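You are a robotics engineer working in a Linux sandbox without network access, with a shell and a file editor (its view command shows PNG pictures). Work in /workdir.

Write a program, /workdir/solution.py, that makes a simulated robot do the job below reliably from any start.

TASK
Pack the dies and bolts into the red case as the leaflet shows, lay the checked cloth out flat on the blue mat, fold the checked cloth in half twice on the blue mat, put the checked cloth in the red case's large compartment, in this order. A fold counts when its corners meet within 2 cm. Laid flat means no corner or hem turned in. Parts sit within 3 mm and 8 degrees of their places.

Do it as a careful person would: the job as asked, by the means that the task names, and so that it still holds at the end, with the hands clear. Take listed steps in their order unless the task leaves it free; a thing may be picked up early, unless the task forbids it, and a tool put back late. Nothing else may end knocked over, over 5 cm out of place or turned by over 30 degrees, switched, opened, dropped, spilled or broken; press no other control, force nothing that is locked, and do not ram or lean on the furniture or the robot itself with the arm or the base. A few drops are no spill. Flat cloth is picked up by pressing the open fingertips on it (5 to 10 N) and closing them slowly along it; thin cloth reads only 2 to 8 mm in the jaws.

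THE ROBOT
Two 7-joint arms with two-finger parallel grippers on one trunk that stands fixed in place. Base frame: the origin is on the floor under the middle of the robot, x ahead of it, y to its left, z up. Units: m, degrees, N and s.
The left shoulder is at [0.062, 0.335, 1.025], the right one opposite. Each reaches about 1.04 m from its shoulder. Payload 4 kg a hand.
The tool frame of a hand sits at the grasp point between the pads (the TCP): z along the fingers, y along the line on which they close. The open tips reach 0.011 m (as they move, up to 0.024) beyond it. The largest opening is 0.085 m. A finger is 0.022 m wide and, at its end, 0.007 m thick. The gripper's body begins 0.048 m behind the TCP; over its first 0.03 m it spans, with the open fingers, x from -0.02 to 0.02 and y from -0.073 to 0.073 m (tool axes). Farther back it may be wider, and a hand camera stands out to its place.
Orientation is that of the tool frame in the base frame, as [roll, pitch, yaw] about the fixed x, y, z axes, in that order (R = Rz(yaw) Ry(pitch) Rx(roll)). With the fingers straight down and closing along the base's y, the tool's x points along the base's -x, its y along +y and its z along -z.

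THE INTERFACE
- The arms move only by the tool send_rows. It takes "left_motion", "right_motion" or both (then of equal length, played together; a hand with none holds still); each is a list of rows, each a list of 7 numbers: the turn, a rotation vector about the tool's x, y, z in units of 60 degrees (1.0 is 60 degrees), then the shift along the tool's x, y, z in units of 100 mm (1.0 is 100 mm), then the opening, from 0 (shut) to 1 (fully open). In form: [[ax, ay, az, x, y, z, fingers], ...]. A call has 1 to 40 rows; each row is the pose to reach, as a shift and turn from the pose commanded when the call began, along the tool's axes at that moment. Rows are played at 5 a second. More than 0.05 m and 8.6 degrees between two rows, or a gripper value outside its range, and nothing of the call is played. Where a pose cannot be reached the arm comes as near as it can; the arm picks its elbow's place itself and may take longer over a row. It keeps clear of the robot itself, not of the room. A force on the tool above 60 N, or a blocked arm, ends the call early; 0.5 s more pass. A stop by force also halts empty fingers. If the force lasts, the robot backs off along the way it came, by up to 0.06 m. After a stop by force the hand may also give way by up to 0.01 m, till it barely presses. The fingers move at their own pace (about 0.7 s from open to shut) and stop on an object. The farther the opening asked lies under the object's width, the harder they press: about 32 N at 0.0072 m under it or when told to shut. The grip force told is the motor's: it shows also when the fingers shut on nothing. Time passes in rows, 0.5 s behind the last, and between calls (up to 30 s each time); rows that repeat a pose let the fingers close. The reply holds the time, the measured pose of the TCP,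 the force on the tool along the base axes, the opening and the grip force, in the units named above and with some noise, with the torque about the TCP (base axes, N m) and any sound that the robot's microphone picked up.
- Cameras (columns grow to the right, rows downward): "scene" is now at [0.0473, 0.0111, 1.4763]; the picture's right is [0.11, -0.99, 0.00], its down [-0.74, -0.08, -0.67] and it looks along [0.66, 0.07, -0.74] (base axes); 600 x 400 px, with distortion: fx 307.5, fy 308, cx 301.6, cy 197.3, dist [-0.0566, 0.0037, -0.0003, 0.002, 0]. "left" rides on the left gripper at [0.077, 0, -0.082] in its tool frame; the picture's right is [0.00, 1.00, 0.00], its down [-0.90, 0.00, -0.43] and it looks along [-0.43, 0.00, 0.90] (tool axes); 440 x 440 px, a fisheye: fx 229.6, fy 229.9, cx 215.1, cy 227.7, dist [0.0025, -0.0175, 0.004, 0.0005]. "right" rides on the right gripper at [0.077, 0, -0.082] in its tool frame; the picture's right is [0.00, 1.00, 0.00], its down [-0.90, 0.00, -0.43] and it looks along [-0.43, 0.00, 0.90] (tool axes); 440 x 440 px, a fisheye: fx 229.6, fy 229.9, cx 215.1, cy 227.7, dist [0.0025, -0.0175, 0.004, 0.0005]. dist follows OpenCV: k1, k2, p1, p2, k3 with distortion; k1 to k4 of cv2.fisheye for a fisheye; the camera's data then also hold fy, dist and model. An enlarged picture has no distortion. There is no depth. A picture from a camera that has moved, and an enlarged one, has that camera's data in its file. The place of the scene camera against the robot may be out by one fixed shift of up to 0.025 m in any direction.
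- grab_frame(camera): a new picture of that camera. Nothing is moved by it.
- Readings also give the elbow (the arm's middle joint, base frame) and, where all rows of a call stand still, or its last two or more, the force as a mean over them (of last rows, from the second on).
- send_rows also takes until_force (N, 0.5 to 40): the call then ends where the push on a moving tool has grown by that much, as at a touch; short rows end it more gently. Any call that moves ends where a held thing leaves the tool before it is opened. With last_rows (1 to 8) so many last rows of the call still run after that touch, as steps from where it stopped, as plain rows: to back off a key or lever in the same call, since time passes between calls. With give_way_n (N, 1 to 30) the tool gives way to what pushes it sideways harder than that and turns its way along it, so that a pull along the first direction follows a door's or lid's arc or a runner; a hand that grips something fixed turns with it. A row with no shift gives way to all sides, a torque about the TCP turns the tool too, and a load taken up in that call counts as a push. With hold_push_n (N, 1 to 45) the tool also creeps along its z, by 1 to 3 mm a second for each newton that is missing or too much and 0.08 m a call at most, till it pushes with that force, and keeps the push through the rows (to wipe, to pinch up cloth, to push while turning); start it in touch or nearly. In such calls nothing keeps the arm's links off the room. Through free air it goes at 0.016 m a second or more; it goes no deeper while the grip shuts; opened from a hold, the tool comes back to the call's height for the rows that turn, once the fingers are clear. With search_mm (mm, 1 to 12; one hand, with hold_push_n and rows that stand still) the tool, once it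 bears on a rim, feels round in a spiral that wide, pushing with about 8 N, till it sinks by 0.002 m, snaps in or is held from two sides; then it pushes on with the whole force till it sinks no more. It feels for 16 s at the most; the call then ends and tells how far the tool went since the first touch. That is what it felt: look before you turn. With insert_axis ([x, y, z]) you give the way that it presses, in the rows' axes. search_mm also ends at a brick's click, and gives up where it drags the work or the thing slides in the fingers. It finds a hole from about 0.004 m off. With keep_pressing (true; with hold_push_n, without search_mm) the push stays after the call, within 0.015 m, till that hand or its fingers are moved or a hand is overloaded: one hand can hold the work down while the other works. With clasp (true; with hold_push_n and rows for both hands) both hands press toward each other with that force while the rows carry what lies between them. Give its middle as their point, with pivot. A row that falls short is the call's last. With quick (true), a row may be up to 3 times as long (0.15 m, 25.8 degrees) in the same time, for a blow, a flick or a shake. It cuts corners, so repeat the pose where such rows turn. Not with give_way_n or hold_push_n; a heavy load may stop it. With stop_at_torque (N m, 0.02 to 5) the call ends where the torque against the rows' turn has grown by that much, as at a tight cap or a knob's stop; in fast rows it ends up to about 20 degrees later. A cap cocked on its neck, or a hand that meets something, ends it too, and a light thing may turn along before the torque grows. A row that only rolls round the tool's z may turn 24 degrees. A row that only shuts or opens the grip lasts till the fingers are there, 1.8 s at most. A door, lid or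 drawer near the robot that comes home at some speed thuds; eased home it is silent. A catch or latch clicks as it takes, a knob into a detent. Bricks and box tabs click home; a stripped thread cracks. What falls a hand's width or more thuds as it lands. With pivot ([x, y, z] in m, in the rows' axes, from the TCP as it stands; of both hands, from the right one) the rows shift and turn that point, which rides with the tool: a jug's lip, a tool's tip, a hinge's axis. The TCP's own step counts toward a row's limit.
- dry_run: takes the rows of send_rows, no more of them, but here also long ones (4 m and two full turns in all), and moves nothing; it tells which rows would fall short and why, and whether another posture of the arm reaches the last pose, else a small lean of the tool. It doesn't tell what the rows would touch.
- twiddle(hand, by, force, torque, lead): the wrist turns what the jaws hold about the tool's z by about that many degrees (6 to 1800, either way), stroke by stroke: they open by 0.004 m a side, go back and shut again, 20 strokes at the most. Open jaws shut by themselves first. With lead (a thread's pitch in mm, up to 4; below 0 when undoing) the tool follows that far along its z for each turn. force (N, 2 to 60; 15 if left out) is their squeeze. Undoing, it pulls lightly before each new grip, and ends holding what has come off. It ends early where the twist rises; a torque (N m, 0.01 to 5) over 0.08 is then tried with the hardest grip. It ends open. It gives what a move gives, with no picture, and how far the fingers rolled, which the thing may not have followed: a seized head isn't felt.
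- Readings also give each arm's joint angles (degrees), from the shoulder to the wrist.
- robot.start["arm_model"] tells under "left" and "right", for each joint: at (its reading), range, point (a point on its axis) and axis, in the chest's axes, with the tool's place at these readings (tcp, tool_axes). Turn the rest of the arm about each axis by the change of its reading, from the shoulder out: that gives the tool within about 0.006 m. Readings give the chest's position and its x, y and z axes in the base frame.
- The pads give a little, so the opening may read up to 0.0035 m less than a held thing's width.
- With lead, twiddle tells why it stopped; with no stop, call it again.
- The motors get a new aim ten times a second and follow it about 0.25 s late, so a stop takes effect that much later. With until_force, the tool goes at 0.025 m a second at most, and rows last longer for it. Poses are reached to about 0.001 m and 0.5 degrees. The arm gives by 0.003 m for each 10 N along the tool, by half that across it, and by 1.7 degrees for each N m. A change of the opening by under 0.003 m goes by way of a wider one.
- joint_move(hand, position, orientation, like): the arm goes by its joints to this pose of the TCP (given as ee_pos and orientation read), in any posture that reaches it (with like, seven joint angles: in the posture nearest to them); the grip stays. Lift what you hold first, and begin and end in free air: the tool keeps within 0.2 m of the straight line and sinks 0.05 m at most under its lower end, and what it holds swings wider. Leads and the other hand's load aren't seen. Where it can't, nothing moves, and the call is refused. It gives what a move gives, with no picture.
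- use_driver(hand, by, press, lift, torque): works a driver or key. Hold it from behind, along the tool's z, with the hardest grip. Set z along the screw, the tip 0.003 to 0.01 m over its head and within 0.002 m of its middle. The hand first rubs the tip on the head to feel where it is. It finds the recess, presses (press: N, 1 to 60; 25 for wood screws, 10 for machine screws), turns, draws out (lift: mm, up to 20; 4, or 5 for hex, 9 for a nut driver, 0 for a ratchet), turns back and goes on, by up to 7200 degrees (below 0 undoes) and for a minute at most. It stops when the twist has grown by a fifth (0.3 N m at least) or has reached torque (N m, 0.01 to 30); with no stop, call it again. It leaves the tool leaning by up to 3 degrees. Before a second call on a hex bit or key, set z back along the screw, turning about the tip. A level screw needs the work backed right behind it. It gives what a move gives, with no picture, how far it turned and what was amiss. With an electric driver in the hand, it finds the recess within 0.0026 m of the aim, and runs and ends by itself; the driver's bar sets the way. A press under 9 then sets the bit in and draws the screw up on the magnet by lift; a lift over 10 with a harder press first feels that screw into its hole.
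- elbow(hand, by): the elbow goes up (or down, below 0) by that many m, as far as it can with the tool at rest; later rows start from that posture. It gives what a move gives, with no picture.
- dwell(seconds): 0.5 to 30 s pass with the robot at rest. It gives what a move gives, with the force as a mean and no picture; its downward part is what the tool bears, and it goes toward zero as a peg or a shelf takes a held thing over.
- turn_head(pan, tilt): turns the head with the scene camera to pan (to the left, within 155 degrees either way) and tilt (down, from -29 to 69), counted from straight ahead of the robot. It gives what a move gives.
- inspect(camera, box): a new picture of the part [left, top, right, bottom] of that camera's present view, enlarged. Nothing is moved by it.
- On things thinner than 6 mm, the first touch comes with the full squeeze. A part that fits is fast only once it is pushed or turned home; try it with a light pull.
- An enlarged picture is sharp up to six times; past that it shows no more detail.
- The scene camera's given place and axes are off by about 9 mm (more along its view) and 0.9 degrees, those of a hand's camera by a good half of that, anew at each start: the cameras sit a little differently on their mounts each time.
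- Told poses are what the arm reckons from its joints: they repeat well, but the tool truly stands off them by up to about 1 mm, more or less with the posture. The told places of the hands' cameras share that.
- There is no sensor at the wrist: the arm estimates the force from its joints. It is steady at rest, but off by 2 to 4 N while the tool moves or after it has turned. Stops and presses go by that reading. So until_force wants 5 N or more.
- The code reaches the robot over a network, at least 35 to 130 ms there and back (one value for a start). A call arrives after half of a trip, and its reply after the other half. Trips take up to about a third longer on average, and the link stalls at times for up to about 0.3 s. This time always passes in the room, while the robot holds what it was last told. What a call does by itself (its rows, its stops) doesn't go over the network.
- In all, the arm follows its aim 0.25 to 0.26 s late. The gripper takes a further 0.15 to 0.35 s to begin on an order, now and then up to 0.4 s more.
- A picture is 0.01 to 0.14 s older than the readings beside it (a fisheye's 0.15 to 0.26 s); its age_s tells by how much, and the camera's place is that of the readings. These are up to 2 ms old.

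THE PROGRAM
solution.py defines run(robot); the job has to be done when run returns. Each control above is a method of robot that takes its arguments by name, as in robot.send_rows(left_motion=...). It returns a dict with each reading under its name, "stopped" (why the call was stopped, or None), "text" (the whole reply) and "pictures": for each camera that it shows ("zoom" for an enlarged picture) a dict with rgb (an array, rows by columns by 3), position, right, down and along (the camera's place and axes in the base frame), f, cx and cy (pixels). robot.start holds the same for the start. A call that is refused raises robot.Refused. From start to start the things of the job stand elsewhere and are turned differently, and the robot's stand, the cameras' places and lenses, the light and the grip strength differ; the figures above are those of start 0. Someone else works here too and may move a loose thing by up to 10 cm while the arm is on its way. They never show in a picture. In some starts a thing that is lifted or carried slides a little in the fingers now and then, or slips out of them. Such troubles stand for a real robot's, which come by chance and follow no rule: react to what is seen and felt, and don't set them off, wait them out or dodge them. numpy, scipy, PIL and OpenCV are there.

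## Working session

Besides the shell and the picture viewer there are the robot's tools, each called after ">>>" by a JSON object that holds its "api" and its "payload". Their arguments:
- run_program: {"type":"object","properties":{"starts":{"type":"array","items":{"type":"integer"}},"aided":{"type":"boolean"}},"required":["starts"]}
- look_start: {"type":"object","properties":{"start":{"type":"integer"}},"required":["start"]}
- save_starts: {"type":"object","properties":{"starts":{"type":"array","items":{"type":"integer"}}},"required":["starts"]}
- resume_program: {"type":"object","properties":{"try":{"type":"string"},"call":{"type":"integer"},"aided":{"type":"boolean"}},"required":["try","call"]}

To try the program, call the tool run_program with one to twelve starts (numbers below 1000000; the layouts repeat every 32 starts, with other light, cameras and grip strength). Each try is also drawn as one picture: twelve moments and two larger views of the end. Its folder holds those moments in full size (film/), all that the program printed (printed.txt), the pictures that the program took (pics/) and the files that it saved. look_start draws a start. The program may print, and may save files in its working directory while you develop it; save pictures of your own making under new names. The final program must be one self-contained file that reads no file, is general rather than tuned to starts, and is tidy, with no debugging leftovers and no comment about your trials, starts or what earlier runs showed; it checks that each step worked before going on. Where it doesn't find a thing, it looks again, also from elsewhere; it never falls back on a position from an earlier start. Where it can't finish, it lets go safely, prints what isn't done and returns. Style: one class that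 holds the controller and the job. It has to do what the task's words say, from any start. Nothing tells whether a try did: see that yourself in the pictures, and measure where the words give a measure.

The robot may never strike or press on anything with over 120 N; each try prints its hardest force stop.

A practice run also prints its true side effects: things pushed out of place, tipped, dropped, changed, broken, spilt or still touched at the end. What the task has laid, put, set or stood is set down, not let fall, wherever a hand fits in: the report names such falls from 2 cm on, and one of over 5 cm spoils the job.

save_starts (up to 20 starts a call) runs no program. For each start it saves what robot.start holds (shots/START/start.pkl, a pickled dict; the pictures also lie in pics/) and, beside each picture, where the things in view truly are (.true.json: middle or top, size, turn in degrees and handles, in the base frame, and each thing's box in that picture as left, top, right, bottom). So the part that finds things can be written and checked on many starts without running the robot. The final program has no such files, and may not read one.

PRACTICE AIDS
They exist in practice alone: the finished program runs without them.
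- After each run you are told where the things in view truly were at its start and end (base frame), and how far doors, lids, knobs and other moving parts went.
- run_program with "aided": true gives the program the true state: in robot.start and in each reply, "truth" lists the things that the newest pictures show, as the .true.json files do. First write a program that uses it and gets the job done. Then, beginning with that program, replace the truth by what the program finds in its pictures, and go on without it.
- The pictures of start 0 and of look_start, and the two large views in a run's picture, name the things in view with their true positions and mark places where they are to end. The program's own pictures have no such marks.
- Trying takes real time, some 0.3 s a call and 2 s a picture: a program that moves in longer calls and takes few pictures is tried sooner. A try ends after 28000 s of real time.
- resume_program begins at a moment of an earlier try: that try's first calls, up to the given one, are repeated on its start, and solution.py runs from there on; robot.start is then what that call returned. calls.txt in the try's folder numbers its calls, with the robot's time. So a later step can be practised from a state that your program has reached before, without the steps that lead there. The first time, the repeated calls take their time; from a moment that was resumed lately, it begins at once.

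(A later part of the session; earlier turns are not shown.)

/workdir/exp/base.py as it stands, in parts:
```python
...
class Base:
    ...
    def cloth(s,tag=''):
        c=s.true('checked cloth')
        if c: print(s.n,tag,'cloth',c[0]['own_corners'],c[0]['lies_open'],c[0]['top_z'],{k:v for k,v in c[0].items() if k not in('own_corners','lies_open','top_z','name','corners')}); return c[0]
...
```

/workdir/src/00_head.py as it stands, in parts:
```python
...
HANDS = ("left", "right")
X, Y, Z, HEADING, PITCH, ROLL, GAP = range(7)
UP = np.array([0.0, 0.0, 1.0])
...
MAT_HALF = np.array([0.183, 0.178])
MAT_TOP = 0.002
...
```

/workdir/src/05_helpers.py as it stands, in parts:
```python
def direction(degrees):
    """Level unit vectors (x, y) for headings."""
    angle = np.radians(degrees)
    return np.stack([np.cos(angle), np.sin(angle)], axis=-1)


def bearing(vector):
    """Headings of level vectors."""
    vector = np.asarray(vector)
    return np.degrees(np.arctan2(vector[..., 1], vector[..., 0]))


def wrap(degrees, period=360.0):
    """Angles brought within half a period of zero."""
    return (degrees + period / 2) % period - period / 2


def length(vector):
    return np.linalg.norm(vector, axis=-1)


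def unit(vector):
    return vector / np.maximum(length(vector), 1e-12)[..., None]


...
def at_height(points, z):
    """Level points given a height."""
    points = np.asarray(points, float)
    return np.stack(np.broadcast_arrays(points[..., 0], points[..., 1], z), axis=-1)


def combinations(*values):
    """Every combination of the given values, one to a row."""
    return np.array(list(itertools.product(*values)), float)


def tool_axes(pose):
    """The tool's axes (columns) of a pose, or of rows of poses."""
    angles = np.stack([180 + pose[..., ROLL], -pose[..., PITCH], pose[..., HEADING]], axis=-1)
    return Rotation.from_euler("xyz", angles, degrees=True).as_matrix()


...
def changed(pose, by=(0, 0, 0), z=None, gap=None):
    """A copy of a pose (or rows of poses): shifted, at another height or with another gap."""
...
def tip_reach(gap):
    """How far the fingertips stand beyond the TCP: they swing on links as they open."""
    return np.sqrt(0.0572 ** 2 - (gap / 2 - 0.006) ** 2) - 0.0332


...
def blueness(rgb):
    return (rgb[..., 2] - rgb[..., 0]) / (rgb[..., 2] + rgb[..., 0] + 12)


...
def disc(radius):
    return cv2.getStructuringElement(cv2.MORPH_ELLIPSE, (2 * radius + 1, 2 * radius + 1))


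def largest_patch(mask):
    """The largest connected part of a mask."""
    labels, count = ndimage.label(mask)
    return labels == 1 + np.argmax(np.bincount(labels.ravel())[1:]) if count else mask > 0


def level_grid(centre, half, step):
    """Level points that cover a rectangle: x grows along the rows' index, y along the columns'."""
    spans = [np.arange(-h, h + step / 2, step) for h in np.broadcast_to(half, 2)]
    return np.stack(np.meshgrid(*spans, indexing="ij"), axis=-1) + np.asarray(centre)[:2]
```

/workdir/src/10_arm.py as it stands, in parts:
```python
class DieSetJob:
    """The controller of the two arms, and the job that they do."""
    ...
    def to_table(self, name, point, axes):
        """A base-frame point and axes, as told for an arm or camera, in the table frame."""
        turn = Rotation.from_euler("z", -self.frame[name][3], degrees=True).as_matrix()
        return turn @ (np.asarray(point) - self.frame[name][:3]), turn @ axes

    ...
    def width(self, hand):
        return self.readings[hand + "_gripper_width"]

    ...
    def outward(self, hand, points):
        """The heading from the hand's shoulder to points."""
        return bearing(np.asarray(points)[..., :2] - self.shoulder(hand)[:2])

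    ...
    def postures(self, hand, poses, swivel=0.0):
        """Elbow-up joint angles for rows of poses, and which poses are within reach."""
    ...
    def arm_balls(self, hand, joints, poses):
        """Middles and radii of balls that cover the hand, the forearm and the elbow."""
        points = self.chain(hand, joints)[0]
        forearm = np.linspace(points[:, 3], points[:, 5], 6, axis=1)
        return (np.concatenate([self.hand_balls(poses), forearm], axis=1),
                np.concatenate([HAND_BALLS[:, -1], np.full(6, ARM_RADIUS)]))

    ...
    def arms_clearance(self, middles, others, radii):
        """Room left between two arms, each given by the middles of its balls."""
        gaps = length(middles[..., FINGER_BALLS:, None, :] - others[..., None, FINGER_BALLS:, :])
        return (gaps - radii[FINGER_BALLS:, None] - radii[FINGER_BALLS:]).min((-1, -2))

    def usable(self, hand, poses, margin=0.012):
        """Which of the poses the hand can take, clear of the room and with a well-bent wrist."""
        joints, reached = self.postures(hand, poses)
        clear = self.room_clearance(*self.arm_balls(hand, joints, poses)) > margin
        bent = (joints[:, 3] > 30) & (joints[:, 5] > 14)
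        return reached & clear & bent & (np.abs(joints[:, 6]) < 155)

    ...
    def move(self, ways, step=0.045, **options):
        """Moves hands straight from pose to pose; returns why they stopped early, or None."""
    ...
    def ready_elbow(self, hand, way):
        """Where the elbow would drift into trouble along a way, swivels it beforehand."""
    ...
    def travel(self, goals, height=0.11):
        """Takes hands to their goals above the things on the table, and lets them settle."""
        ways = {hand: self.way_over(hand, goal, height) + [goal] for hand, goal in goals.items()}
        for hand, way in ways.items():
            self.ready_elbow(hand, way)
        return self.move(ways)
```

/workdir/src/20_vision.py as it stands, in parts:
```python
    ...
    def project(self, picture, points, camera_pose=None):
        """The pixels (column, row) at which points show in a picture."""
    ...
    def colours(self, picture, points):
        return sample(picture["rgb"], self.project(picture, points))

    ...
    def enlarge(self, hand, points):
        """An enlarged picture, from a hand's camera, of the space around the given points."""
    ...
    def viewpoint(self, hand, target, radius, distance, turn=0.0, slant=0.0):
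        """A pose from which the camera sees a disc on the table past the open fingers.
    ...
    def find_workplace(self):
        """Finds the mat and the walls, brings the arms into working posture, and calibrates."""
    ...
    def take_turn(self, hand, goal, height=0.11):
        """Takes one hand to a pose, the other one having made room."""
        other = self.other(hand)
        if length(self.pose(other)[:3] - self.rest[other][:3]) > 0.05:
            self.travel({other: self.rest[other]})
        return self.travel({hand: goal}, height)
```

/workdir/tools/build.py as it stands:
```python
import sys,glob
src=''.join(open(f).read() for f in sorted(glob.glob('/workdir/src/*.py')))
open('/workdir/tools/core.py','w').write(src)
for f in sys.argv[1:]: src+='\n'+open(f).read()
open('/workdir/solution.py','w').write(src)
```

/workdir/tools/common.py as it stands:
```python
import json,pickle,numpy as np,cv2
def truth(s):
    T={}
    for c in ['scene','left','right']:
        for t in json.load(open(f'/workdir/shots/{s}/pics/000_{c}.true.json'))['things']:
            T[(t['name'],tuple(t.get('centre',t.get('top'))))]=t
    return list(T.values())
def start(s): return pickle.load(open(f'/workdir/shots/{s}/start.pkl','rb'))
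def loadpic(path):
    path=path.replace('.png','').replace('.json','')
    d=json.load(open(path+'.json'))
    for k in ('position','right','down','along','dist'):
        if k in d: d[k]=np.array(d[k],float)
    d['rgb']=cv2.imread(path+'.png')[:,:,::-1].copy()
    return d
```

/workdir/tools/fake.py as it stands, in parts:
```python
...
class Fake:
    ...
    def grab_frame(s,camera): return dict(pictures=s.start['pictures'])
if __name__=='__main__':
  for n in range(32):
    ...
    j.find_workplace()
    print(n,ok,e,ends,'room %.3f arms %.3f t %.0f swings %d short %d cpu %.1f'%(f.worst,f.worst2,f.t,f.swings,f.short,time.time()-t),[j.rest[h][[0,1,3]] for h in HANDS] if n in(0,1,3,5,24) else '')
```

```bash
cd /workdir; cat >> src/00_head.py <<'E'
CLOTH_SIDE = 0.27
PINCH_GAP = 0.026

# A tip of the cloth's outline: where it is, the heading into the cloth, the angle between
# its sides, and whether it is one of the cloth's own corners.
Tip = namedtuple("Tip", "point inward angle corner")
Cloth = namedtuple("Cloth", "picture outline area tips")

E
cat > src/40_cloth.py <<'E'
    # ------------------------------------------------------------------ seeing the cloth

    def look_at_cloth(self):
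        """Looks down on the mat and makes out the cloth on it."""
        hand, other = self.near_hand, self.far_hand
        self.travel({hand: self.viewpoint(hand, np.zeros(2), 0.17, 0.36), other: self.rest[other]})
        picture = self.enlarge(hand, at_height(level_grid((0, 0), MAT_HALF, 0.03), 0))
        return self.cloth_in(picture)

    def cloth_in(self, picture):
        step = 0.001
        ground = level_grid((0, 0), MAT_HALF - 0.004, step)
        blue = cv2.GaussianBlur(blueness(self.colours(picture, at_height(ground, 0.004))), (0, 0), 0.8)
        mat, pale = np.nanmedian(blue[blue > 0.19]), np.nanmedian(blue[blue <= 0.19])
        mask = (blue < 0.35 * mat + 0.65 * pale).astype(np.uint8)
        mask = largest_patch(cv2.morphologyEx(mask, cv2.MORPH_OPEN, disc(1))).astype(np.uint8)
        contours = cv2.findContours(mask, cv2.RETR_EXTERNAL, cv2.CHAIN_APPROX_NONE)[0]
        if not contours or cv2.contourArea(contours[0]) < 1500:
            return None
        outline = ground[contours[0][:, 0, 1], contours[0][:, 0, 0]]
        area = cv2.contourArea(outline.astype(np.float32), oriented=True)
        outline = ndimage.gaussian_filter1d(outline[::int(np.sign(area))], 1.2, axis=0, mode="wrap")
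        return Cloth(picture, outline, abs(area), self.tips_of(picture, outline))

    def tips_of(self, picture, outline):
        """The places where the outline, which runs anticlockwise, turns sharply."""
        ahead = bearing(np.roll(outline, -14, axis=0) - outline)
        turn = wrap(ahead - bearing(outline - np.roll(outline, 14, axis=0)))
        tips = []
        peaks = (turn > 30) & (turn >= ndimage.maximum_filter1d(turn, 29, mode="wrap"))
        for index in np.flatnonzero(peaks):
            near = np.roll(outline, -index, axis=0)
            if tips and length(tips[-1].point - near[0]) < 0.01:
                continue
            first, last = bearing(near[22] - near[4]), bearing(near[-22] - near[-4])
            angle = (last - first) % 360
            tip = Tip(near[0], first + angle / 2, angle, False)
            tips.append(tip._replace(corner=self.is_corner(picture, tip)))
        return tips

    # ------------------------------------------------------------------ handling the cloth

    def touching(self, point, headings, pitches, gap=PINCH_GAP):
        """Rows of poses in which the fingertips just touch down at a point."""
        headings, pitches = np.broadcast_arrays(np.atleast_1d(headings), pitches)
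        poses = np.zeros((len(headings), 7))
        poses[:, HEADING], poses[:, PITCH], poses[:, GAP] = headings, pitches, gap
        heel = -0.008 * np.clip(pitches / 8, -1, 1)
        axes = tool_axes(poses)
        poses[:, :3] = point - axes[:, :, 2] * tip_reach(gap) - axes[:, :, 0] * heel[:, None]
        return poses

    def pinch_choices(self, hand, point, along, period=180.0, weight=1.0):
        """Usable poses with the fingertips at a point, and their costs, the best first.

        The best one is upright and has the heading `along`, counted with that period."""
        headings, pitches = combinations(along + np.arange(0, 360, 15.0), np.arange(0, 66, 5)).T
        poses = self.touching(point, headings, pitches)
        cost = (weight * np.abs(wrap(headings - along, period)) + 1.5 * pitches
                + 0.1 * np.abs(wrap(headings - self.outward(hand, point))))
        good = self.usable(hand, poses) & self.usable(hand, changed(poses, UP * 0.04))
        order = np.argsort(cost[good])
        return poses[good][order], cost[good][order]

    def pair_up(self, choices, apart=0.012):
        """The cheapest poses, one from each hand's choices, that keep the arms apart."""
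        if not all(len(poses) for poses, _ in choices.values()):
            return None, np.inf
        balls = {}
        for hand, (poses, _) in choices.items():
            balls[hand], radii = self.arm_balls(hand, self.postures(hand, poses[:50])[0], poses[:50])
        room = self.arms_clearance(balls["left"][:, None], balls["right"][None], radii)
        cost = choices["left"][1][:50, None] + choices["right"][1][:50]
        cost = np.where(room > apart, cost, np.inf)
        left, right = np.unravel_index(np.argmin(cost), cost.shape)
        return {"left": choices["left"][0][left], "right": choices["right"][0][right]}, cost.min()

    def pinch(self, poses):
        """Presses open fingertips on the cloth and shuts them slowly; True if all have cloth."""
        self.travel({hand: changed(pose, UP * 0.006) for hand, pose in poses.items()}, 0.08)
        shares = (1, 1, 1, 0.75, 0.5, 0.25, 0, 0)
        self.move({hand: [changed(self.pose(hand), gap=share * pose[GAP]) for share in shares]
                   for hand, pose in poses.items()}, hold_push_n=7)
        self.move({hand: [changed(self.pose(hand), UP * 0.02)] for hand in poses}, step=0.01)
        return all(self.has_cloth(hand) for hand in poses)

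    def has_cloth(self, hand):
        return self.width(hand) > 0.0007

    def holding_at(self, hand, point, heading):
        """The handiest pose with the shut fingertips at a point and about the given heading."""
        poses, _ = self.pinch_choices(hand, point, heading, 360)
        if not len(poses):
            raise RuntimeError(f"the {hand} hand cannot take the cloth there")
        return changed(poses[0], gap=0)

    def let_go(self, hands):
        poses = {hand: changed(self.pose(hand), gap=PINCH_GAP + 0.006) for hand in hands}
        self.move({hand: [pose, pose, changed(pose, UP * 0.015), changed(pose, UP * 0.05)]
                   for hand, pose in poses.items()})

    def trail(self, hand, heading):
        """Lifts the cloth in one hand and trails it out along a diagonal of the mat."""
        way = direction(heading)
        now = self.pose(hand)
        points = [at_height(now[:2], 0.2), at_height(-0.2 * way, 0.38),
                  at_height(0.16 * way, 0.04), at_height(0.18 * way, 0.008)]
        poses = [self.holding_at(hand, point, self.outward(hand, point)) for point in points]
        self.ready_elbow(hand, poses)
        self.move({hand: poses}, step=0.035)
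        self.let_go([hand])

    def plan_pair(self, tips, across):
        """Poses for the two hands to pinch two tips, and their cost."""
        plans = []
        for pair in (tips, tips[::-1]):
            points = [tip.point + 0.016 * direction(tip.inward) for tip in pair]
            swing = abs(wrap(bearing(points[0] - points[1]) - across))
            if swing < 110:
                poses, cost = self.pair_up({
                    hand: self.pinch_choices(hand, at_height(point, MAT_TOP), tip.inward)
                    for hand, point, tip in zip(HANDS, points, pair)})
                plans.append((cost + 0.3 * swing, poses, pair))
        return min(plans, key=lambda plan: plan[0])

    def lay_out(self, pair, across):
        """Lifts the cloth in both hands, draws it taut and lays it down, trailing it."""
        side, back = direction(across), direction(across - 90)
        turn = {hand: self.pose(hand)[HEADING] - tip.inward for hand, tip in zip(HANDS, pair)}

        def both(ahead, height, span, final=False):
            poses = {}
            for hand, sign in zip(HANDS, (1, -1)):
                point = at_height(ahead * back + sign * span / 2 * side, height)
                heading = across - 90 - sign * 45
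                if final:
                    heading += np.clip(wrap(turn[hand]), -60, 60)
                poses[hand] = self.holding_at(hand, point, heading)
            return poses

        def through(*stations, **options):
            return self.move({hand: [s[hand] for s in stations] for hand in HANDS}, **options)

        span = min(length(pair[0].point - pair[1].point) - 0.03, 0.3)
        high = both(0.1, 0.31, max(span, 0.14))
        through(high, step=0.035)
        stopped = through({hand: changed(high[hand], at_height(sign * side * (0.38 - span) / 2, 0))
                           for hand, sign in zip(HANDS, (1, -1))}, step=0.005, until_force=6)
        span = max(span, 0.14) + sum(sign * (self.pose(hand) - high[hand])[:2] @ side
                    for hand, sign in zip(HANDS, (1, -1))) - 0.012
        self.note("stretched", span, stopped, [self.width(h) for h in HANDS])
        self.peek()
        through(both(0.18, 0.30, span), both(0.165, 0.26, span), both(-0.09, 0.03, span, True),
                both(-0.125, 0.005, span, True), step=0.03)
        self.let_go(HANDS)

    def spread_step(self, cloth):
        plans = []
        for pair in itertools.combinations(cloth.tips, 2):
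            apart = length(pair[0].point - pair[1].point)
            if apart > 0.1:
                plans.append((self.pair_merit(cloth, pair), pair))
        plans.sort(key=lambda plan: -plan[0])
        plans = [(merit, *self.plan_pair(pair, 90)) for merit, pair in plans[:6]]
        merit, cost, poses, pair = max(plans, key=lambda plan: plan[0] - 0.3 * plan[1])
        self.note("pair", merit, cost, poses, pair)
        if self.pinch(poses):
            self.lay_out(pair, 90)
        else:
            self.note("missed", [self.width(h) for h in HANDS])
            self.let_go(HANDS)

E
cat > exp/dev.py <<'E'
import time, json, pickle, traceback
np.set_printoptions(precision=4, suppress=True, linewidth=200)
class Dev(DieSetJob):
    def __init__(self, robot):
        self.n=0; self.t0=time.time(); self.log=open('log.txt','w'); self.pics=0
        super().__init__(robot)
    def note(self,*a):
        print(f"[{self.n} {self.readings['clock']:.0f}s {time.time()-self.t0:.0f}r]",*a,file=self.log,flush=True)
    def state(self):
        return {k:v for k,v in self.__dict__.items() if k not in('robot','log','readings','first_pictures','t0','pics')}
    def call(self,control,**kw):
        self.n+=1
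        r=super().call(control,**kw)
        if control in('grab_frame','inspect'):
            p=dict(next(iter(r['pictures'].values())),camera=kw['camera'])
            pickle.dump(dict(pic=p,state=self.state(),readings={k:v for k,v in self.readings.items() if k!='pictures'}),open(f'p{self.n:03d}.pkl','wb'))
            self.note(' ',control,kw)
        else:
            hs=[h for h in HANDS if h+'_motion' in kw or kw.get('hand')==h]
            self.note(' ',control,{k:(len(v) if 'motion' in k else v) for k,v in kw.items() if k not in('position','orientation','like','hand')},*[f"{h[0]}{self.pose(h).round(4)} F{r[h+'_ft_force']} w{r[h+'_gripper_width']} g{r[h+'_grasp_force']}" for h in hs],(r['stopped'] or '')[:150],{k:v for k,v in r.items() if not k.startswith(('left_','right_','chest','head')) and 'joints allow' not in k and k not in('stopped','text','clock','truth','pictures')} or '')
        return r
    def true(self,name):
        return [t for t in self.readings.get('truth',[]) if name in t['name']]
    def tt(self,p): return self.to_table(self.near_hand,p,np.eye(3))[0]
    def own(self):
        c=self.true('checked cloth')
        return np.array([self.tt(p) for p in c[0]['own_corners']]) if c else np.full((4,3),9.)
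    def peek(self,box=None):
        p=self.first_pictures['scene']
        px=self.project(p,np.array([[-.2,.25,0],[-.2,-.25,0],[.2,.25,.36],[.2,-.25,.36]]) if box is None else np.array(box))
        self.call('inspect',camera='scene',box=[int(v) for v in (*np.maximum(px.min(0),0),*np.minimum(px.max(0),(600,400)))])
    def look_at_cloth(self,*a,**k):
        c=super().look_at_cloth(*a,**k); t=self.true('checked cloth')
        self.note('CLOTH',c and (round(c.area,4),[(t.point.round(3),round(t.angle),t.corner) for t in c.tips]),self.own().round(3).tolist(),t and (t[0]['lies_open'],t[0]['top_z']))
        return c
E
cat > exp/e3.py <<'E'
class E3(Dev):
    def which(self,tip):
        d=length(self.own()[:,:2]-tip.point); return np.argmin(d) if d.min()<0.014 else -1
    def is_corner(self,picture,tip): return bool(self.which(tip)>=0)
    def pair_merit(self,cloth,pair):
        a,b=[self.which(t) for t in pair]
        return 100*(a>=0)+100*(b>=0)+(200 if min(a,b)>=0 and (a-b)%2 else -60 if min(a,b)>=0 else 0)+300*min(length(pair[0].point-pair[1].point),.27)
    def clear_mat(self,T):
        k=0;h='left'
        for t in T:
            if 'die' in t['name'] and 'case' not in t['name'] and self.tt(t['centre'])[1]<0.2:
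                c=self.tt(t['centre']); g=np.array([c[0],c[1],.03 if 'bolt' not in t['name'] else .045,self.outward(h,c),0,0,.06])
                self.travel({h:changed(g,UP*.07)}); self.enlarge(h,c+.035*combinations((-1,1),(-1,1),(-.5,1)))
                d=np.array([-.17+.045*(k%2),.26+.05*(k//2),.075,0,0,0,0]);k+=1
                self.move({h:[g,changed(g,gap=0),changed(g,gap=0),changed(g,UP*.07,gap=0)]}); self.enlarge(h,self.pose(h)[:3]+.035*combinations((-1,1),(-1,1),(-1.5,.5)))
                self.move({h:[changed(d,z=.1),d,changed(d,gap=.06),changed(d,gap=.06)]})
def run(robot):
    s=E3(robot); T=robot.start['truth']
    try:
        s.find_workplace(); s.note(s.frame,s.mount,s.table_ends,[t for t in T if t['name']=='blue mat'])
        h='left'
        for c,turn,sl in(((-.05,.31),0,10),((-.05,.1),0,10),((-.05,.31),45,35)):
            c=np.array(c);s.take_turn(h,s.viewpoint(h,c,.15,.3,turn,sl)); s.enlarge(h,at_height(level_grid(c,(.16,.14),.02),0))
        c=np.array((.14,.28));s.take_turn(h,s.viewpoint(h,c,.13,.3,0,10)); s.enlarge(h,at_height(level_grid(c,(.15,.16),.02),0))
        s.clear_mat(T)
        s.readings['truth']=T; C=s.own(); mid=s.tt(s.true('checked cloth')[0]['centre'])
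        p=C[3]+unit(mid-C[3])*.018 if int(robot.start['pictures']['scene']['f']*10)%3 else mid
        p[2]=0;s.note('heap',p,mid)
        s.pinch({h:s.pinch_choices(h,p,0)[0][0]})
        s.trail(h,-135)
        for k in range(4):
            c=s.look_at_cloth()
            if k==3 or s.true('checked cloth')[0]['lies_open']>.97: break
            s.spread_step(c)
    except Exception: s.note(traceback.format_exc()); print('EXC')
E
python3 tools/build.py exp/dev.py exp/e3.py; cat > tools/t1.py <<'E'
from fake import *
def ready(n):
    f=Fake(n);j=DieSetJob(f)
    def cal(h,v): j.frame[h]=f.true.copy()
    j.calibrate=cal;j.find_table_ends=lambda p:0;j.table_ends=[-np.inf,.435];j.note=print;j.peek=lambda:0
    j.find_workplace();return f,j
if __name__=='__main__':
    f,j=ready(0);t=time.time()
    def rep(): print('room %.3f arms %.3f t %.0f swings %d short %d cpu %.1f'%(f.worst,f.worst2,f.t,f.swings,f.short,time.time()-t))
    h='left'
    for c,turn,sl in(((-.05,.31),0,10),((-.05,.1),0,10),((-.05,.31),45,35),((.14,.28),0,10)):
        c=np.array(c);j.take_turn(h,j.viewpoint(h,c,.15,.3,turn,sl));print(j.pose(h));rep()
    j.pinch({h:j.pinch_choices(h,np.array([.06,.3,0]),0)[0][0]});j.trail(h,-135);rep()
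    j.travel({h: j.viewpoint(h, np.zeros(2), 0.17, 0.36), 'right': j.rest['right']});print(j.pose(h));rep()
    cost,poses,pair=j.plan_pair([Tip(np.array([.13,.13]),-135,90,1),Tip(np.array([-.13,-.13]),45,90,1)],90);print(cost,poses)
    j.pinch(poses);rep();j.lay_out(pair,90);rep()
E
cd tools; python3 t1.py
```

```text
[-0.1448  0.3039  0.1936  3.4227 19.8474  0.      0.085 ]
room 0.048 arms 0.157 t 48 swings 2 short 0 cpu 0.1
[ -0.1412   0.1268   0.1936 -16.6489  19.8474   0.       0.085 ]
room 0.048 arms 0.157 t 50 swings 2 short 0 cpu 0.2
[ -0.161    0.2511   0.1752  69.7429  21.2966 -23.1303   0.085 ]
room 0.048 arms 0.157 t 54 swings 2 short 0 cpu 0.4
[ 0.045   0.2789  0.1936  0.3695 19.8474  0.      0.085 ]
room 0.048 arms 0.157 t 58 swings 2 short 0 cpu 0.6
room 0.048 arms 0.157 t 72 swings 2 short 0 cpu 1.3
[ -0.0533   0.0226   0.2658 -23.4095  11.1347   0.       0.085 ]
room 0.048 arms 0.157 t 74 swings 2 short 0 cpu 1.4
58.355696162526044 {'left': array([ 0.1168,  0.1168,  0.0267, 45.    , 25.    ,  0.    ,  0.026 ]), 'right': array([-0.1187, -0.1187,  0.0256, 45.    ,  0.    ,  0.    ,  0.026 ])}
room 0.048 arms 0.050 t 81 swings 2 short 0 cpu 2.0
stretched 0.3679999999999999 None [0.002, 0.002]
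room 0.012 arms 0.050 t 93 swings 2 short 0 cpu 3.1
```

```bash
cd /workdir && ls -la . src exp tools runs && wc -l src/*.py exp/*.py && cat src/00_head.py src/05_helpers.py
```

```text
.:
total 84
drwxr-xr-x 10 agent agent  4096 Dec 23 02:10 .
drwxr-xr-x 22 root  root   4096 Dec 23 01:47 ..
drwxr-xr-x  2 agent agent  4096 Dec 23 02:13 exp
drwxr-xr-x  2 agent agent  4096 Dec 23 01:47 pics
drwxr-xr-x  7 agent agent  4096 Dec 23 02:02 runs
drwxr-xr-x 34 agent agent  4096 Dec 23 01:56 shots
-rw-r--r--  1 agent agent 42832 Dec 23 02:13 solution.py
drwxr-xr-x  2 agent agent  4096 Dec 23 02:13 src
drwxr-xr-x  3 agent agent  4096 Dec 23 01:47 start0
drwxr-xr-x  2 agent agent  4096 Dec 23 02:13 tools
drwxr-xr-x  2 agent agent  4096 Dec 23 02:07 view

exp:
total 32
drwxr-xr-x  2 agent agent 4096 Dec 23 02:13 .
drwxr-xr-x 10 agent agent 4096 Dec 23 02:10 ..
-rw-r--r--  1 agent agent 5847 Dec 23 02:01 base.py
-rw-r--r--  1 agent agent 2466 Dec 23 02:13 dev.py
-rw-r--r--  1 agent agent 1218 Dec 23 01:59 e1.py
-rw-r--r--  1 agent agent 1816 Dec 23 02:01 e2.py
-rw-r--r--  1 agent agent 2243 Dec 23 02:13 e3.py

runs:
total 28
drwxr-xr-x  7 agent agent 4096 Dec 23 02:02 .
drwxr-xr-x 10 agent agent 4096 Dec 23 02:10 ..
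drwxr-xr-x  4 agent agent 4096 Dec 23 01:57 003_start0
drwxr-xr-x  4 agent agent 4096 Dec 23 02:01 004_start0
drwxr-xr-x  4 agent agent 4096 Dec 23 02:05 005_start10
drwxr-xr-x  4 agent agent 4096 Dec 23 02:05 005_start19
drwxr-xr-x  4 agent agent 4096 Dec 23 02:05 005_start25

src:
total 52
drwxr-xr-x  2 agent agent  4096 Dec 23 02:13 .
drwxr-xr-x 10 agent agent  4096 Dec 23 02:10 ..
-rw-r--r--  1 agent agent  2117 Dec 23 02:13 00_head.py
-rw-r--r--  1 agent agent  3549 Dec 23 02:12 05_helpers.py
-rw-r--r--  1 agent agent 12199 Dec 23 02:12 10_arm.py
-rw-r--r--  1 agent agent 10950 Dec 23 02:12 20_vision.py
-rw-r--r--  1 agent agent  9306 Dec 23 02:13 40_cloth.py

tools:
total 96
drwxr-xr-x  2 agent agent  4096 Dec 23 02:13 .
drwxr-xr-x 10 agent agent  4096 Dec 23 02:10 ..
-rw-r--r--  1 agent agent   230 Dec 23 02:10 build.py
-rw-r--r--  1 agent agent  3402 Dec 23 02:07 case_ba.py
-rw-r--r--  1 agent agent   634 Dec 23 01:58 common.py
-rw-r--r--  1 agent agent 38121 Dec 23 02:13 core.py
-rw-r--r--  1 agent agent   266 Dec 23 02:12 ed.py
-rw-r--r--  1 agent agent  1613 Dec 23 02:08 elb.py
-rw-r--r--  1 agent agent  3250 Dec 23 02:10 fake.py
-rw-r--r--  1 agent agent   830 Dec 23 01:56 mont.py
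-rw-r--r--  1 agent agent  1155 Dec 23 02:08 ov.py
-rw-r--r--  1 agent agent  1004 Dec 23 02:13 t1.py
-rw-r--r--  1 agent agent   656 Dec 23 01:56 tab.py
-rw-r--r--  1 agent agent   610 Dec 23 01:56 tab2.py
-rw-r--r--  1 agent agent  1361 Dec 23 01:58 tab3.py
   51 src/00_head.py
  107 src/05_helpers.py
  229 src/10_arm.py
  194 src/20_vision.py
  172 src/40_cloth.py
  103 exp/base.py
   35 exp/dev.py
   24 exp/e1.py
   36 exp/e2.py
   35 exp/e3.py
  986 total
"""Packs the die set into the red case, then spreads, folds and stows the checked cloth.

Places are given in the table frame: its origin lies on the table top under the middle of
the blue mat, x points away from the robot, y to the left and z up.  A hand's pose is the
vector (x, y, z, heading, pitch, roll, gap): the camera's side of the hand faces the
heading, the fingers lean toward it by the pitch, and the gap is the opening asked for.
"""

import itertools
from collections import namedtuple

import cv2
import numpy as np
from scipy import ndimage
from scipy.optimize import least_squares
from scipy.spatial.transform import Rotation

HANDS = ("left", "right")
X, Y, Z, HEADING, PITCH, ROLL, GAP = range(7)
UP = np.array([0.0, 0.0, 1.0])
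OPEN = 0.085
FINGER_WIDTH = 0.022
USUAL_TABLE_HEIGHT = 0.74
MAT_HALF = np.array([0.183, 0.178])
MAT_TOP = 0.002

# Balls that cover a hand, in its tool frame: x, y, y per unit of gap, z, z per unit of the
# fingertips' reach, radius.  The first FINGER_BALLS of them are the fingers' ends.
HAND_BALLS = np.array(
    [(x, side * 0.004, side * 0.5, z, 1, 0.005) for side in (-1, 1)
     for x in (-0.007, 0, 0.007) for z in (-0.004, -0.013)]
    + [(x, side * 0.007, side * 0.5, z, 1, 0.008) for side in (-1, 1)
       for x in (-0.005, 0.005) for z in (-0.024, -0.035)]
    + [ball for side in (-1, 1) for ball in (
        (0, side * 0.014, side * 0.5, -0.050, 1, 0.016),
        (0, side * 0.030, side * 0.35, -0.056, 0.5, 0.020),
        (0, side * 0.042, side * 0.15, -0.072, 0, 0.020),
        (0.055, side * 0.028, 0, -0.155, 0, 0.026))]
    + [(0, 0, 0, -0.075, 0, 0.032), (0, 0, 0, -0.11, 0, 0.043), (0, 0, 0, -0.16, 0, 0.047),
       (0, 0, 0, -0.21, 0, 0.047), (0, 0, 0, -0.26, 0, 0.05), (0.079, 0, 0, -0.093, 0, 0.028)])
FINGER_BALLS = 20
ARM_RADIUS = 0.06

CLOTH_SIDE = 0.27
PINCH_GAP = 0.026

# A tip of the cloth's outline: where it is, the heading into the cloth, the angle between
# its sides, and whether it is one of the cloth's own corners.
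Tip = namedtuple("Tip", "point inward angle corner")
Cloth = namedtuple("Cloth", "picture outline area tips")


def direction(degrees):
    """Level unit vectors (x, y) for headings."""
    angle = np.radians(degrees)
    return np.stack([np.cos(angle), np.sin(angle)], axis=-1)


def bearing(vector):
    """Headings of level vectors."""
    vector = np.asarray(vector)
    return np.degrees(np.arctan2(vector[..., 1], vector[..., 0]))


def wrap(degrees, period=360.0):
    """Angles brought within half a period of zero."""
    return (degrees + period / 2) % period - period / 2


def length(vector):
    return np.linalg.norm(vector, axis=-1)


def unit(vector):
    return vector / np.maximum(length(vector), 1e-12)[..., None]


def turned(points, degrees):
    """Level points turned about the origin."""
    cos, sin = direction(degrees)
    return np.asarray(points) @ np.array([[cos, sin], [-sin, cos]])


def at_height(points, z):
    """Level points given a height."""
    points = np.asarray(points, float)
    return np.stack(np.broadcast_arrays(points[..., 0], points[..., 1], z), axis=-1)


def combinations(*values):
    """Every combination of the given values, one to a row."""
    return np.array(list(itertools.product(*values)), float)


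def tool_axes(pose):
    """The tool's axes (columns) of a pose, or of rows of poses."""
    angles = np.stack([180 + pose[..., ROLL], -pose[..., PITCH], pose[..., HEADING]], axis=-1)
    return Rotation.from_euler("xyz", angles, degrees=True).as_matrix()


def poses_from(places, rotations, gap):
    """Rows of poses from TCP places and the tool's rotations."""
    roll, pitch, heading = rotations.as_euler("xyz", degrees=True).T
    return np.column_stack([places, heading, -pitch, wrap(roll - 180), np.full(len(places), gap)])


def changed(pose, by=(0, 0, 0), z=None, gap=None):
    """A copy of a pose (or rows of poses): shifted, at another height or with another gap."""
    pose = np.array(pose, float)
    pose[..., :3] += by
    if z is not None:
        pose[..., Z] = z
    if gap is not None:
        pose[..., GAP] = gap
    return pose


def tip_reach(gap):
    """How far the fingertips stand beyond the TCP: they swing on links as they open."""
    return np.sqrt(0.0572 ** 2 - (gap / 2 - 0.006) ** 2) - 0.0332


def sample(image, pixels):
    """Image values at fractional pixels (column, row); NaN outside the image."""
    flat = np.nan_to_num(pixels.reshape(-1, 2), nan=-9).astype(np.float32)
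    rows = np.pad(flat, ((0, -len(flat) % 1024), (0, 0))).reshape(-1, 1024, 2)
    values = cv2.remap(image, rows, None, cv2.INTER_LINEAR, borderValue=(np.nan,) * 4)
    depth = image.shape[2:]
    return values.reshape(-1, *depth)[:len(flat)].reshape(pixels.shape[:-1] + depth)


def blueness(rgb):
    return (rgb[..., 2] - rgb[..., 0]) / (rgb[..., 2] + rgb[..., 0] + 12)


def redness(rgb):
    return (rgb[..., 0] - rgb[..., 1]) / (rgb[..., 0] + rgb[..., 1] + 12)


def is_mat(rgb):
    return (blueness(rgb) > 0.19) & (rgb[..., 2] > 1.1 * rgb[..., 1])


def disc(radius):
    return cv2.getStructuringElement(cv2.MORPH_ELLIPSE, (2 * radius + 1, 2 * radius + 1))


def largest_patch(mask):
    """The largest connected part of a mask."""
    labels, count = ndimage.label(mask)
    return labels == 1 + np.argmax(np.bincount(labels.ravel())[1:]) if count else mask > 0


def level_grid(centre, half, step):
    """Level points that cover a rectangle: x grows along the rows' index, y along the columns'."""
    spans = [np.arange(-h, h + step / 2, step) for h in np.broadcast_to(half, 2)]
    return np.stack(np.meshgrid(*spans, indexing="ij"), axis=-1) + np.asarray(centre)[:2]
```

```bash
cd /workdir && cat src/10_arm.py
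```

```text
class DieSetJob:
    """The controller of the two arms, and the job that they do."""

    def __init__(self, robot):
        self.robot = robot
        self.readings = dict(robot.start)
        self.arm_model = robot.start["arm_model"]
        self.gap = dict.fromkeys(HANDS, OPEN)
        # The table frame (x, y, z, heading) in the base frame, as each arm and the head see it.
        self.frame = {name: np.array([0, 0, USUAL_TABLE_HEIGHT, 0]) for name in (*HANDS, "scene")}
        # How each camera truly sits on its mount: a shift and a turn in the camera's own axes.
        self.mount = {name: np.zeros(6) for name in self.frame}
        self.first_pictures = {name: self.prepare(robot.start["pictures"][name], name)
                               for name in self.frame}
        self.lens = {hand: self.camera_on_tool(hand) for hand in HANDS}
        self.table_ends = [-np.inf, np.inf]
        self.near_hand, self.far_hand = HANDS
        self.rest = {}
        self.case = None
        self.loose = []
        self.packed = {}
        self.heap = np.zeros((0, 2))

    # ------------------------------------------------------------------ readings

    def call(self, control, **arguments):
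        reply = getattr(self.robot, control)(**arguments)
        self.readings.update(reply)
        return reply

    def to_table(self, name, point, axes):
        """A base-frame point and axes, as told for an arm or camera, in the table frame."""
        turn = Rotation.from_euler("z", -self.frame[name][3], degrees=True).as_matrix()
        return turn @ (np.asarray(point) - self.frame[name][:3]), turn @ axes

    def joints(self, hand):
        return np.array(self.readings[hand + "_joint angles"], float)

    def width(self, hand):
        return self.readings[hand + "_gripper_width"]

    def shoulder(self, hand):
        point = np.add(self.readings["chest position"], self.arm_model[hand]["point"][1])
        return self.to_table(hand, point, np.eye(3))[0]

    def outward(self, hand, points):
        """The heading from the hand's shoulder to points."""
        return bearing(np.asarray(points)[..., :2] - self.shoulder(hand)[:2])

    def handedness(self, hand):
        """+1 where the arm's first and last joints count to the left, else -1."""
        return np.sign(self.arm_model[hand]["axis"][0][2])

    def pose(self, hand):
        """The hand's measured pose; its heading counts on as the wrist is wound."""
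        place = self.to_table(hand, self.readings[hand + "_ee_pos"], np.eye(3))[0]
        roll, pitch, yaw = self.readings[hand + "_orientation"]
        wound = self.outward(hand, place) + 0.5 * self.handedness(hand) * self.joints(hand)[6]
        heading = wound + wrap(yaw - self.frame[hand][3] - wound)
        return np.array([*place, heading, -pitch, wrap(roll - 180), self.gap[hand]])

    def other(self, hand):
        return HANDS[1 - HANDS.index(hand)]

    # ------------------------------------------------------------------ the arms' model

    def chain(self, hand, joints):
        """For rows of joint angles: the joints' points and axes, the TCP and the tool's axes."""
        model = self.arm_model[hand]
        shift, turn = self.to_table(hand, self.readings["chest position"], np.eye(3))
        turn = np.tile(turn, (len(joints), 1, 1))
        points, axes = [], []
        for point, axis, angles in zip(np.array(model["point"]), unit(np.array(model["axis"])),
                                       np.radians(joints - model["at"]).T):
            points.append(turn @ point + shift)
            axes.append(turn @ axis)
            turn = turn @ Rotation.from_rotvec(angles[:, None] * axis).as_matrix()
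            shift = points[-1] - turn @ point
        return (np.stack(points, 1), np.stack(axes, 1), turn @ model["tcp"] + shift,
                turn @ np.transpose(model["tool_axes"]))

    def follow(self, hand, joints, poses, rounds):
        """Joint angles that reach the poses by the least change, as the arm itself picks them.

        Also tells which of them get there, with some play left in every joint."""
        goal_axes = tool_axes(poses)
        for _ in range(rounds):
            points, axes, tcp, tool = self.chain(hand, joints)
            twist = Rotation.from_matrix(goal_axes @ tool.transpose(0, 2, 1)).as_rotvec()
            error = np.concatenate([poses[..., :3] - tcp, 0.3 * twist], axis=1)
            effect = np.concatenate([np.cross(axes, tcp[:, None] - points), 0.3 * axes], axis=2)
            square = effect.transpose(0, 2, 1) @ effect + 2e-5 * np.eye(6)
            step = np.degrees(effect @ np.linalg.solve(square, error[..., None]))[..., 0]
            joints = joints + step / np.maximum(1, np.abs(step).max(1, keepdims=True) / 20)
        low, high = np.transpose(self.arm_model[hand]["range"])
        play = np.minimum(joints - low, high - joints).min(1)
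        return joints, (length(error) < 0.002) & (play > 6) & (joints[:, 3] > 15)

    def postures(self, hand, poses, swivel=0.0):
        """Elbow-up joint angles for rows of poses, and which poses are within reach."""
        out = self.outward(hand, poses[:, :3] - 0.3 * tool_axes(poses)[:, :, 2])
        sign = self.handedness(hand)
        seeds = np.stack(np.broadcast_arrays(
            sign * (out + self.frame[hand][3]) + 0.6 * swivel, 35.0, swivel, 80.0, -0.6 * swivel,
            60.0, sign * wrap(poses[:, HEADING] - out)), axis=1)
        return self.follow(hand, seeds, poses, 14)

    def hand_balls(self, poses):
        """The middles of the balls that cover a hand, for rows of poses."""
        x, y, y_by_gap, z, z_by_reach, _ = HAND_BALLS.T
        gap = poses[:, GAP, None]
        local = np.stack(np.broadcast_arrays(x, y + y_by_gap * gap,
                                             z + z_by_reach * tip_reach(gap)), axis=-1)
        return poses[:, None, :3] + local @ tool_axes(poses).transpose(0, 2, 1)

    def arm_balls(self, hand, joints, poses):
        """Middles and radii of balls that cover the hand, the forearm and the elbow."""
        points = self.chain(hand, joints)[0]
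        forearm = np.linspace(points[:, 3], points[:, 5], 6, axis=1)
        return (np.concatenate([self.hand_balls(poses), forearm], axis=1),
                np.concatenate([HAND_BALLS[:, -1], np.full(6, ARM_RADIUS)]))

    def room_clearance(self, middles, radii):
        """Room left to walls at the table's ends, to the table, and to the leaflet's stand."""
        x, y, z = np.moveaxis(middles, -1, 0)
        sides = np.minimum(y - self.table_ends[0], self.table_ends[1] - y)
        behind = MAT_HALF[0] + 0.04 + 0.45 * z - x
        return np.minimum((np.minimum(sides, behind) - radii).min(-1),
                          (z - radii + 0.012)[..., FINGER_BALLS:].min(-1))

    def arms_clearance(self, middles, others, radii):
        """Room left between two arms, each given by the middles of its balls."""
        gaps = length(middles[..., FINGER_BALLS:, None, :] - others[..., None, FINGER_BALLS:, :])
        return (gaps - radii[FINGER_BALLS:, None] - radii[FINGER_BALLS:]).min((-1, -2))

    def usable(self, hand, poses, margin=0.012):
        """Which of the poses the hand can take, clear of the room and with a well-bent wrist."""
        joints, reached = self.postures(hand, poses)
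        clear = self.room_clearance(*self.arm_balls(hand, joints, poses)) > margin
        bent = (joints[:, 3] > 30) & (joints[:, 5] > 14)
        return reached & clear & bent & (np.abs(joints[:, 6]) < 155)

    def rehearse(self, hand, starts, path):
        """The least room that the arm keeps along a path, from each of several postures."""
        joints, least = starts, np.full(len(starts), np.inf)
        for pose in path:
            poses = np.tile(pose, (len(starts), 1))
            joints, reached = self.follow(hand, joints, poses, 4)
            middles, radii = self.arm_balls(hand, joints, poses)
            elbow = np.abs(middles[:, -6, 1, None] - self.table_ends).min(1) - ARM_RADIUS - 0.02
            room = np.minimum(self.room_clearance(middles, radii), elbow)
            least = np.minimum(least, np.where(reached, room, -1))
        return least

    # ------------------------------------------------------------------ moving

    def unwound(self, hand, pose, before):
        """The pose with its heading counted the way that the wrist can get there."""
        pose = np.array(pose, float)
        small_turn = abs(wrap(pose[HEADING] - before[HEADING])) < 20
        middle = before[HEADING] if small_turn else self.outward(hand, pose)
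        pose[HEADING] = middle + wrap(pose[HEADING] - middle)
        return pose

    def paths(self, ways, step):
        """Cuts each hand's way (a list of poses) into rows, the hands keeping in step."""
        paths = {hand: [self.pose(hand)] for hand in ways}
        for goals in zip(*ways.values()):
            goals = {hand: self.unwound(hand, goal, paths[hand][-1])
                     for hand, goal in zip(ways, goals)}
            moves = np.abs([goal - paths[hand][-1] for hand, goal in goals.items()])
            turns = np.hypot(moves[:, HEADING] + moves[:, ROLL], moves[:, PITCH])
            count = int(np.ceil(max(length(moves[:, :3]).max() / step, turns.max() / 8, 1)))
            for hand, goal in goals.items():
                rows = np.linspace(paths[hand][-1], goal, count + 1)[1:]
                paths[hand].extend(changed(rows, gap=goal[GAP]))
        return {hand: np.array(path[1:]) for hand, path in paths.items()}

    def move(self, ways, step=0.045, **options):
        """Moves hands straight from pose to pose; returns why they stopped early, or None."""
        paths = self.paths(ways, step)
        for first in range(0, max(map(len, paths.values())), 40):
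            motions = {}
            for hand, path in paths.items():
                now, rows = self.pose(hand), path[first:first + 40]
                axes = tool_axes(now)
                turns = Rotation.from_matrix(axes.T @ tool_axes(rows)).as_rotvec(degrees=True)
                motions[hand + "_motion"] = np.column_stack([
                    turns / 60, (rows[:, :3] - now[:3]) @ axes / 0.1,
                    np.clip(rows[:, GAP] / OPEN, 0, 1)]).tolist()
                self.gap[hand] = rows[-1, GAP]
            stopped = self.call("send_rows", **motions, **options)["stopped"]
            if stopped:
                return stopped
        return None

    def swing_to(self, hand, pose, joints):
        """Takes the arm to a pose by its joints, ending in the given posture."""
        frame = self.frame[hand]
        position = at_height(turned(pose[:2], frame[3]), pose[Z]) + frame[:3]
        orientation = wrap(np.array([180 + pose[ROLL], -pose[PITCH], pose[HEADING] + frame[3]]))
        self.call("joint_move", hand=hand, position=position.tolist(),
                  orientation=orientation.tolist(), like=joints.tolist())

    def ready_elbow(self, hand, way):
        """Where the elbow would drift into trouble along a way, swivels it beforehand."""
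        path = self.paths({hand: way}, 0.045)[hand]
        now, swivels = self.pose(hand), np.arange(-45.0, 46, 15)
        postures, reached = self.postures(hand, np.tile(now, (len(swivels), 1)), swivels)
        starts = np.vstack([self.joints(hand), postures[reached]])
        effort = np.abs(starts - starts[0]).max(1)
        best = np.argmax(np.minimum(self.rehearse(hand, starts, [now, *path]), 0.004)
                         - 2e-5 * effort - 0.002 * (effort > 0))
        if best:
            self.swing_to(hand, now, starts[best])

    def way_over(self, hand, goal, height):
        """A way to a pose that crosses the table no lower than the given height."""
        now = self.pose(hand)
        return [changed(now, z=max(now[Z], height)), changed(goal, z=max(goal[Z], height)), goal]

    def travel(self, goals, height=0.11):
        """Takes hands to their goals above the things on the table, and lets them settle."""
        ways = {hand: self.way_over(hand, goal, height) + [goal] for hand, goal in goals.items()}
        for hand, way in ways.items():
            self.ready_elbow(hand, way)
        return self.move(ways)
```

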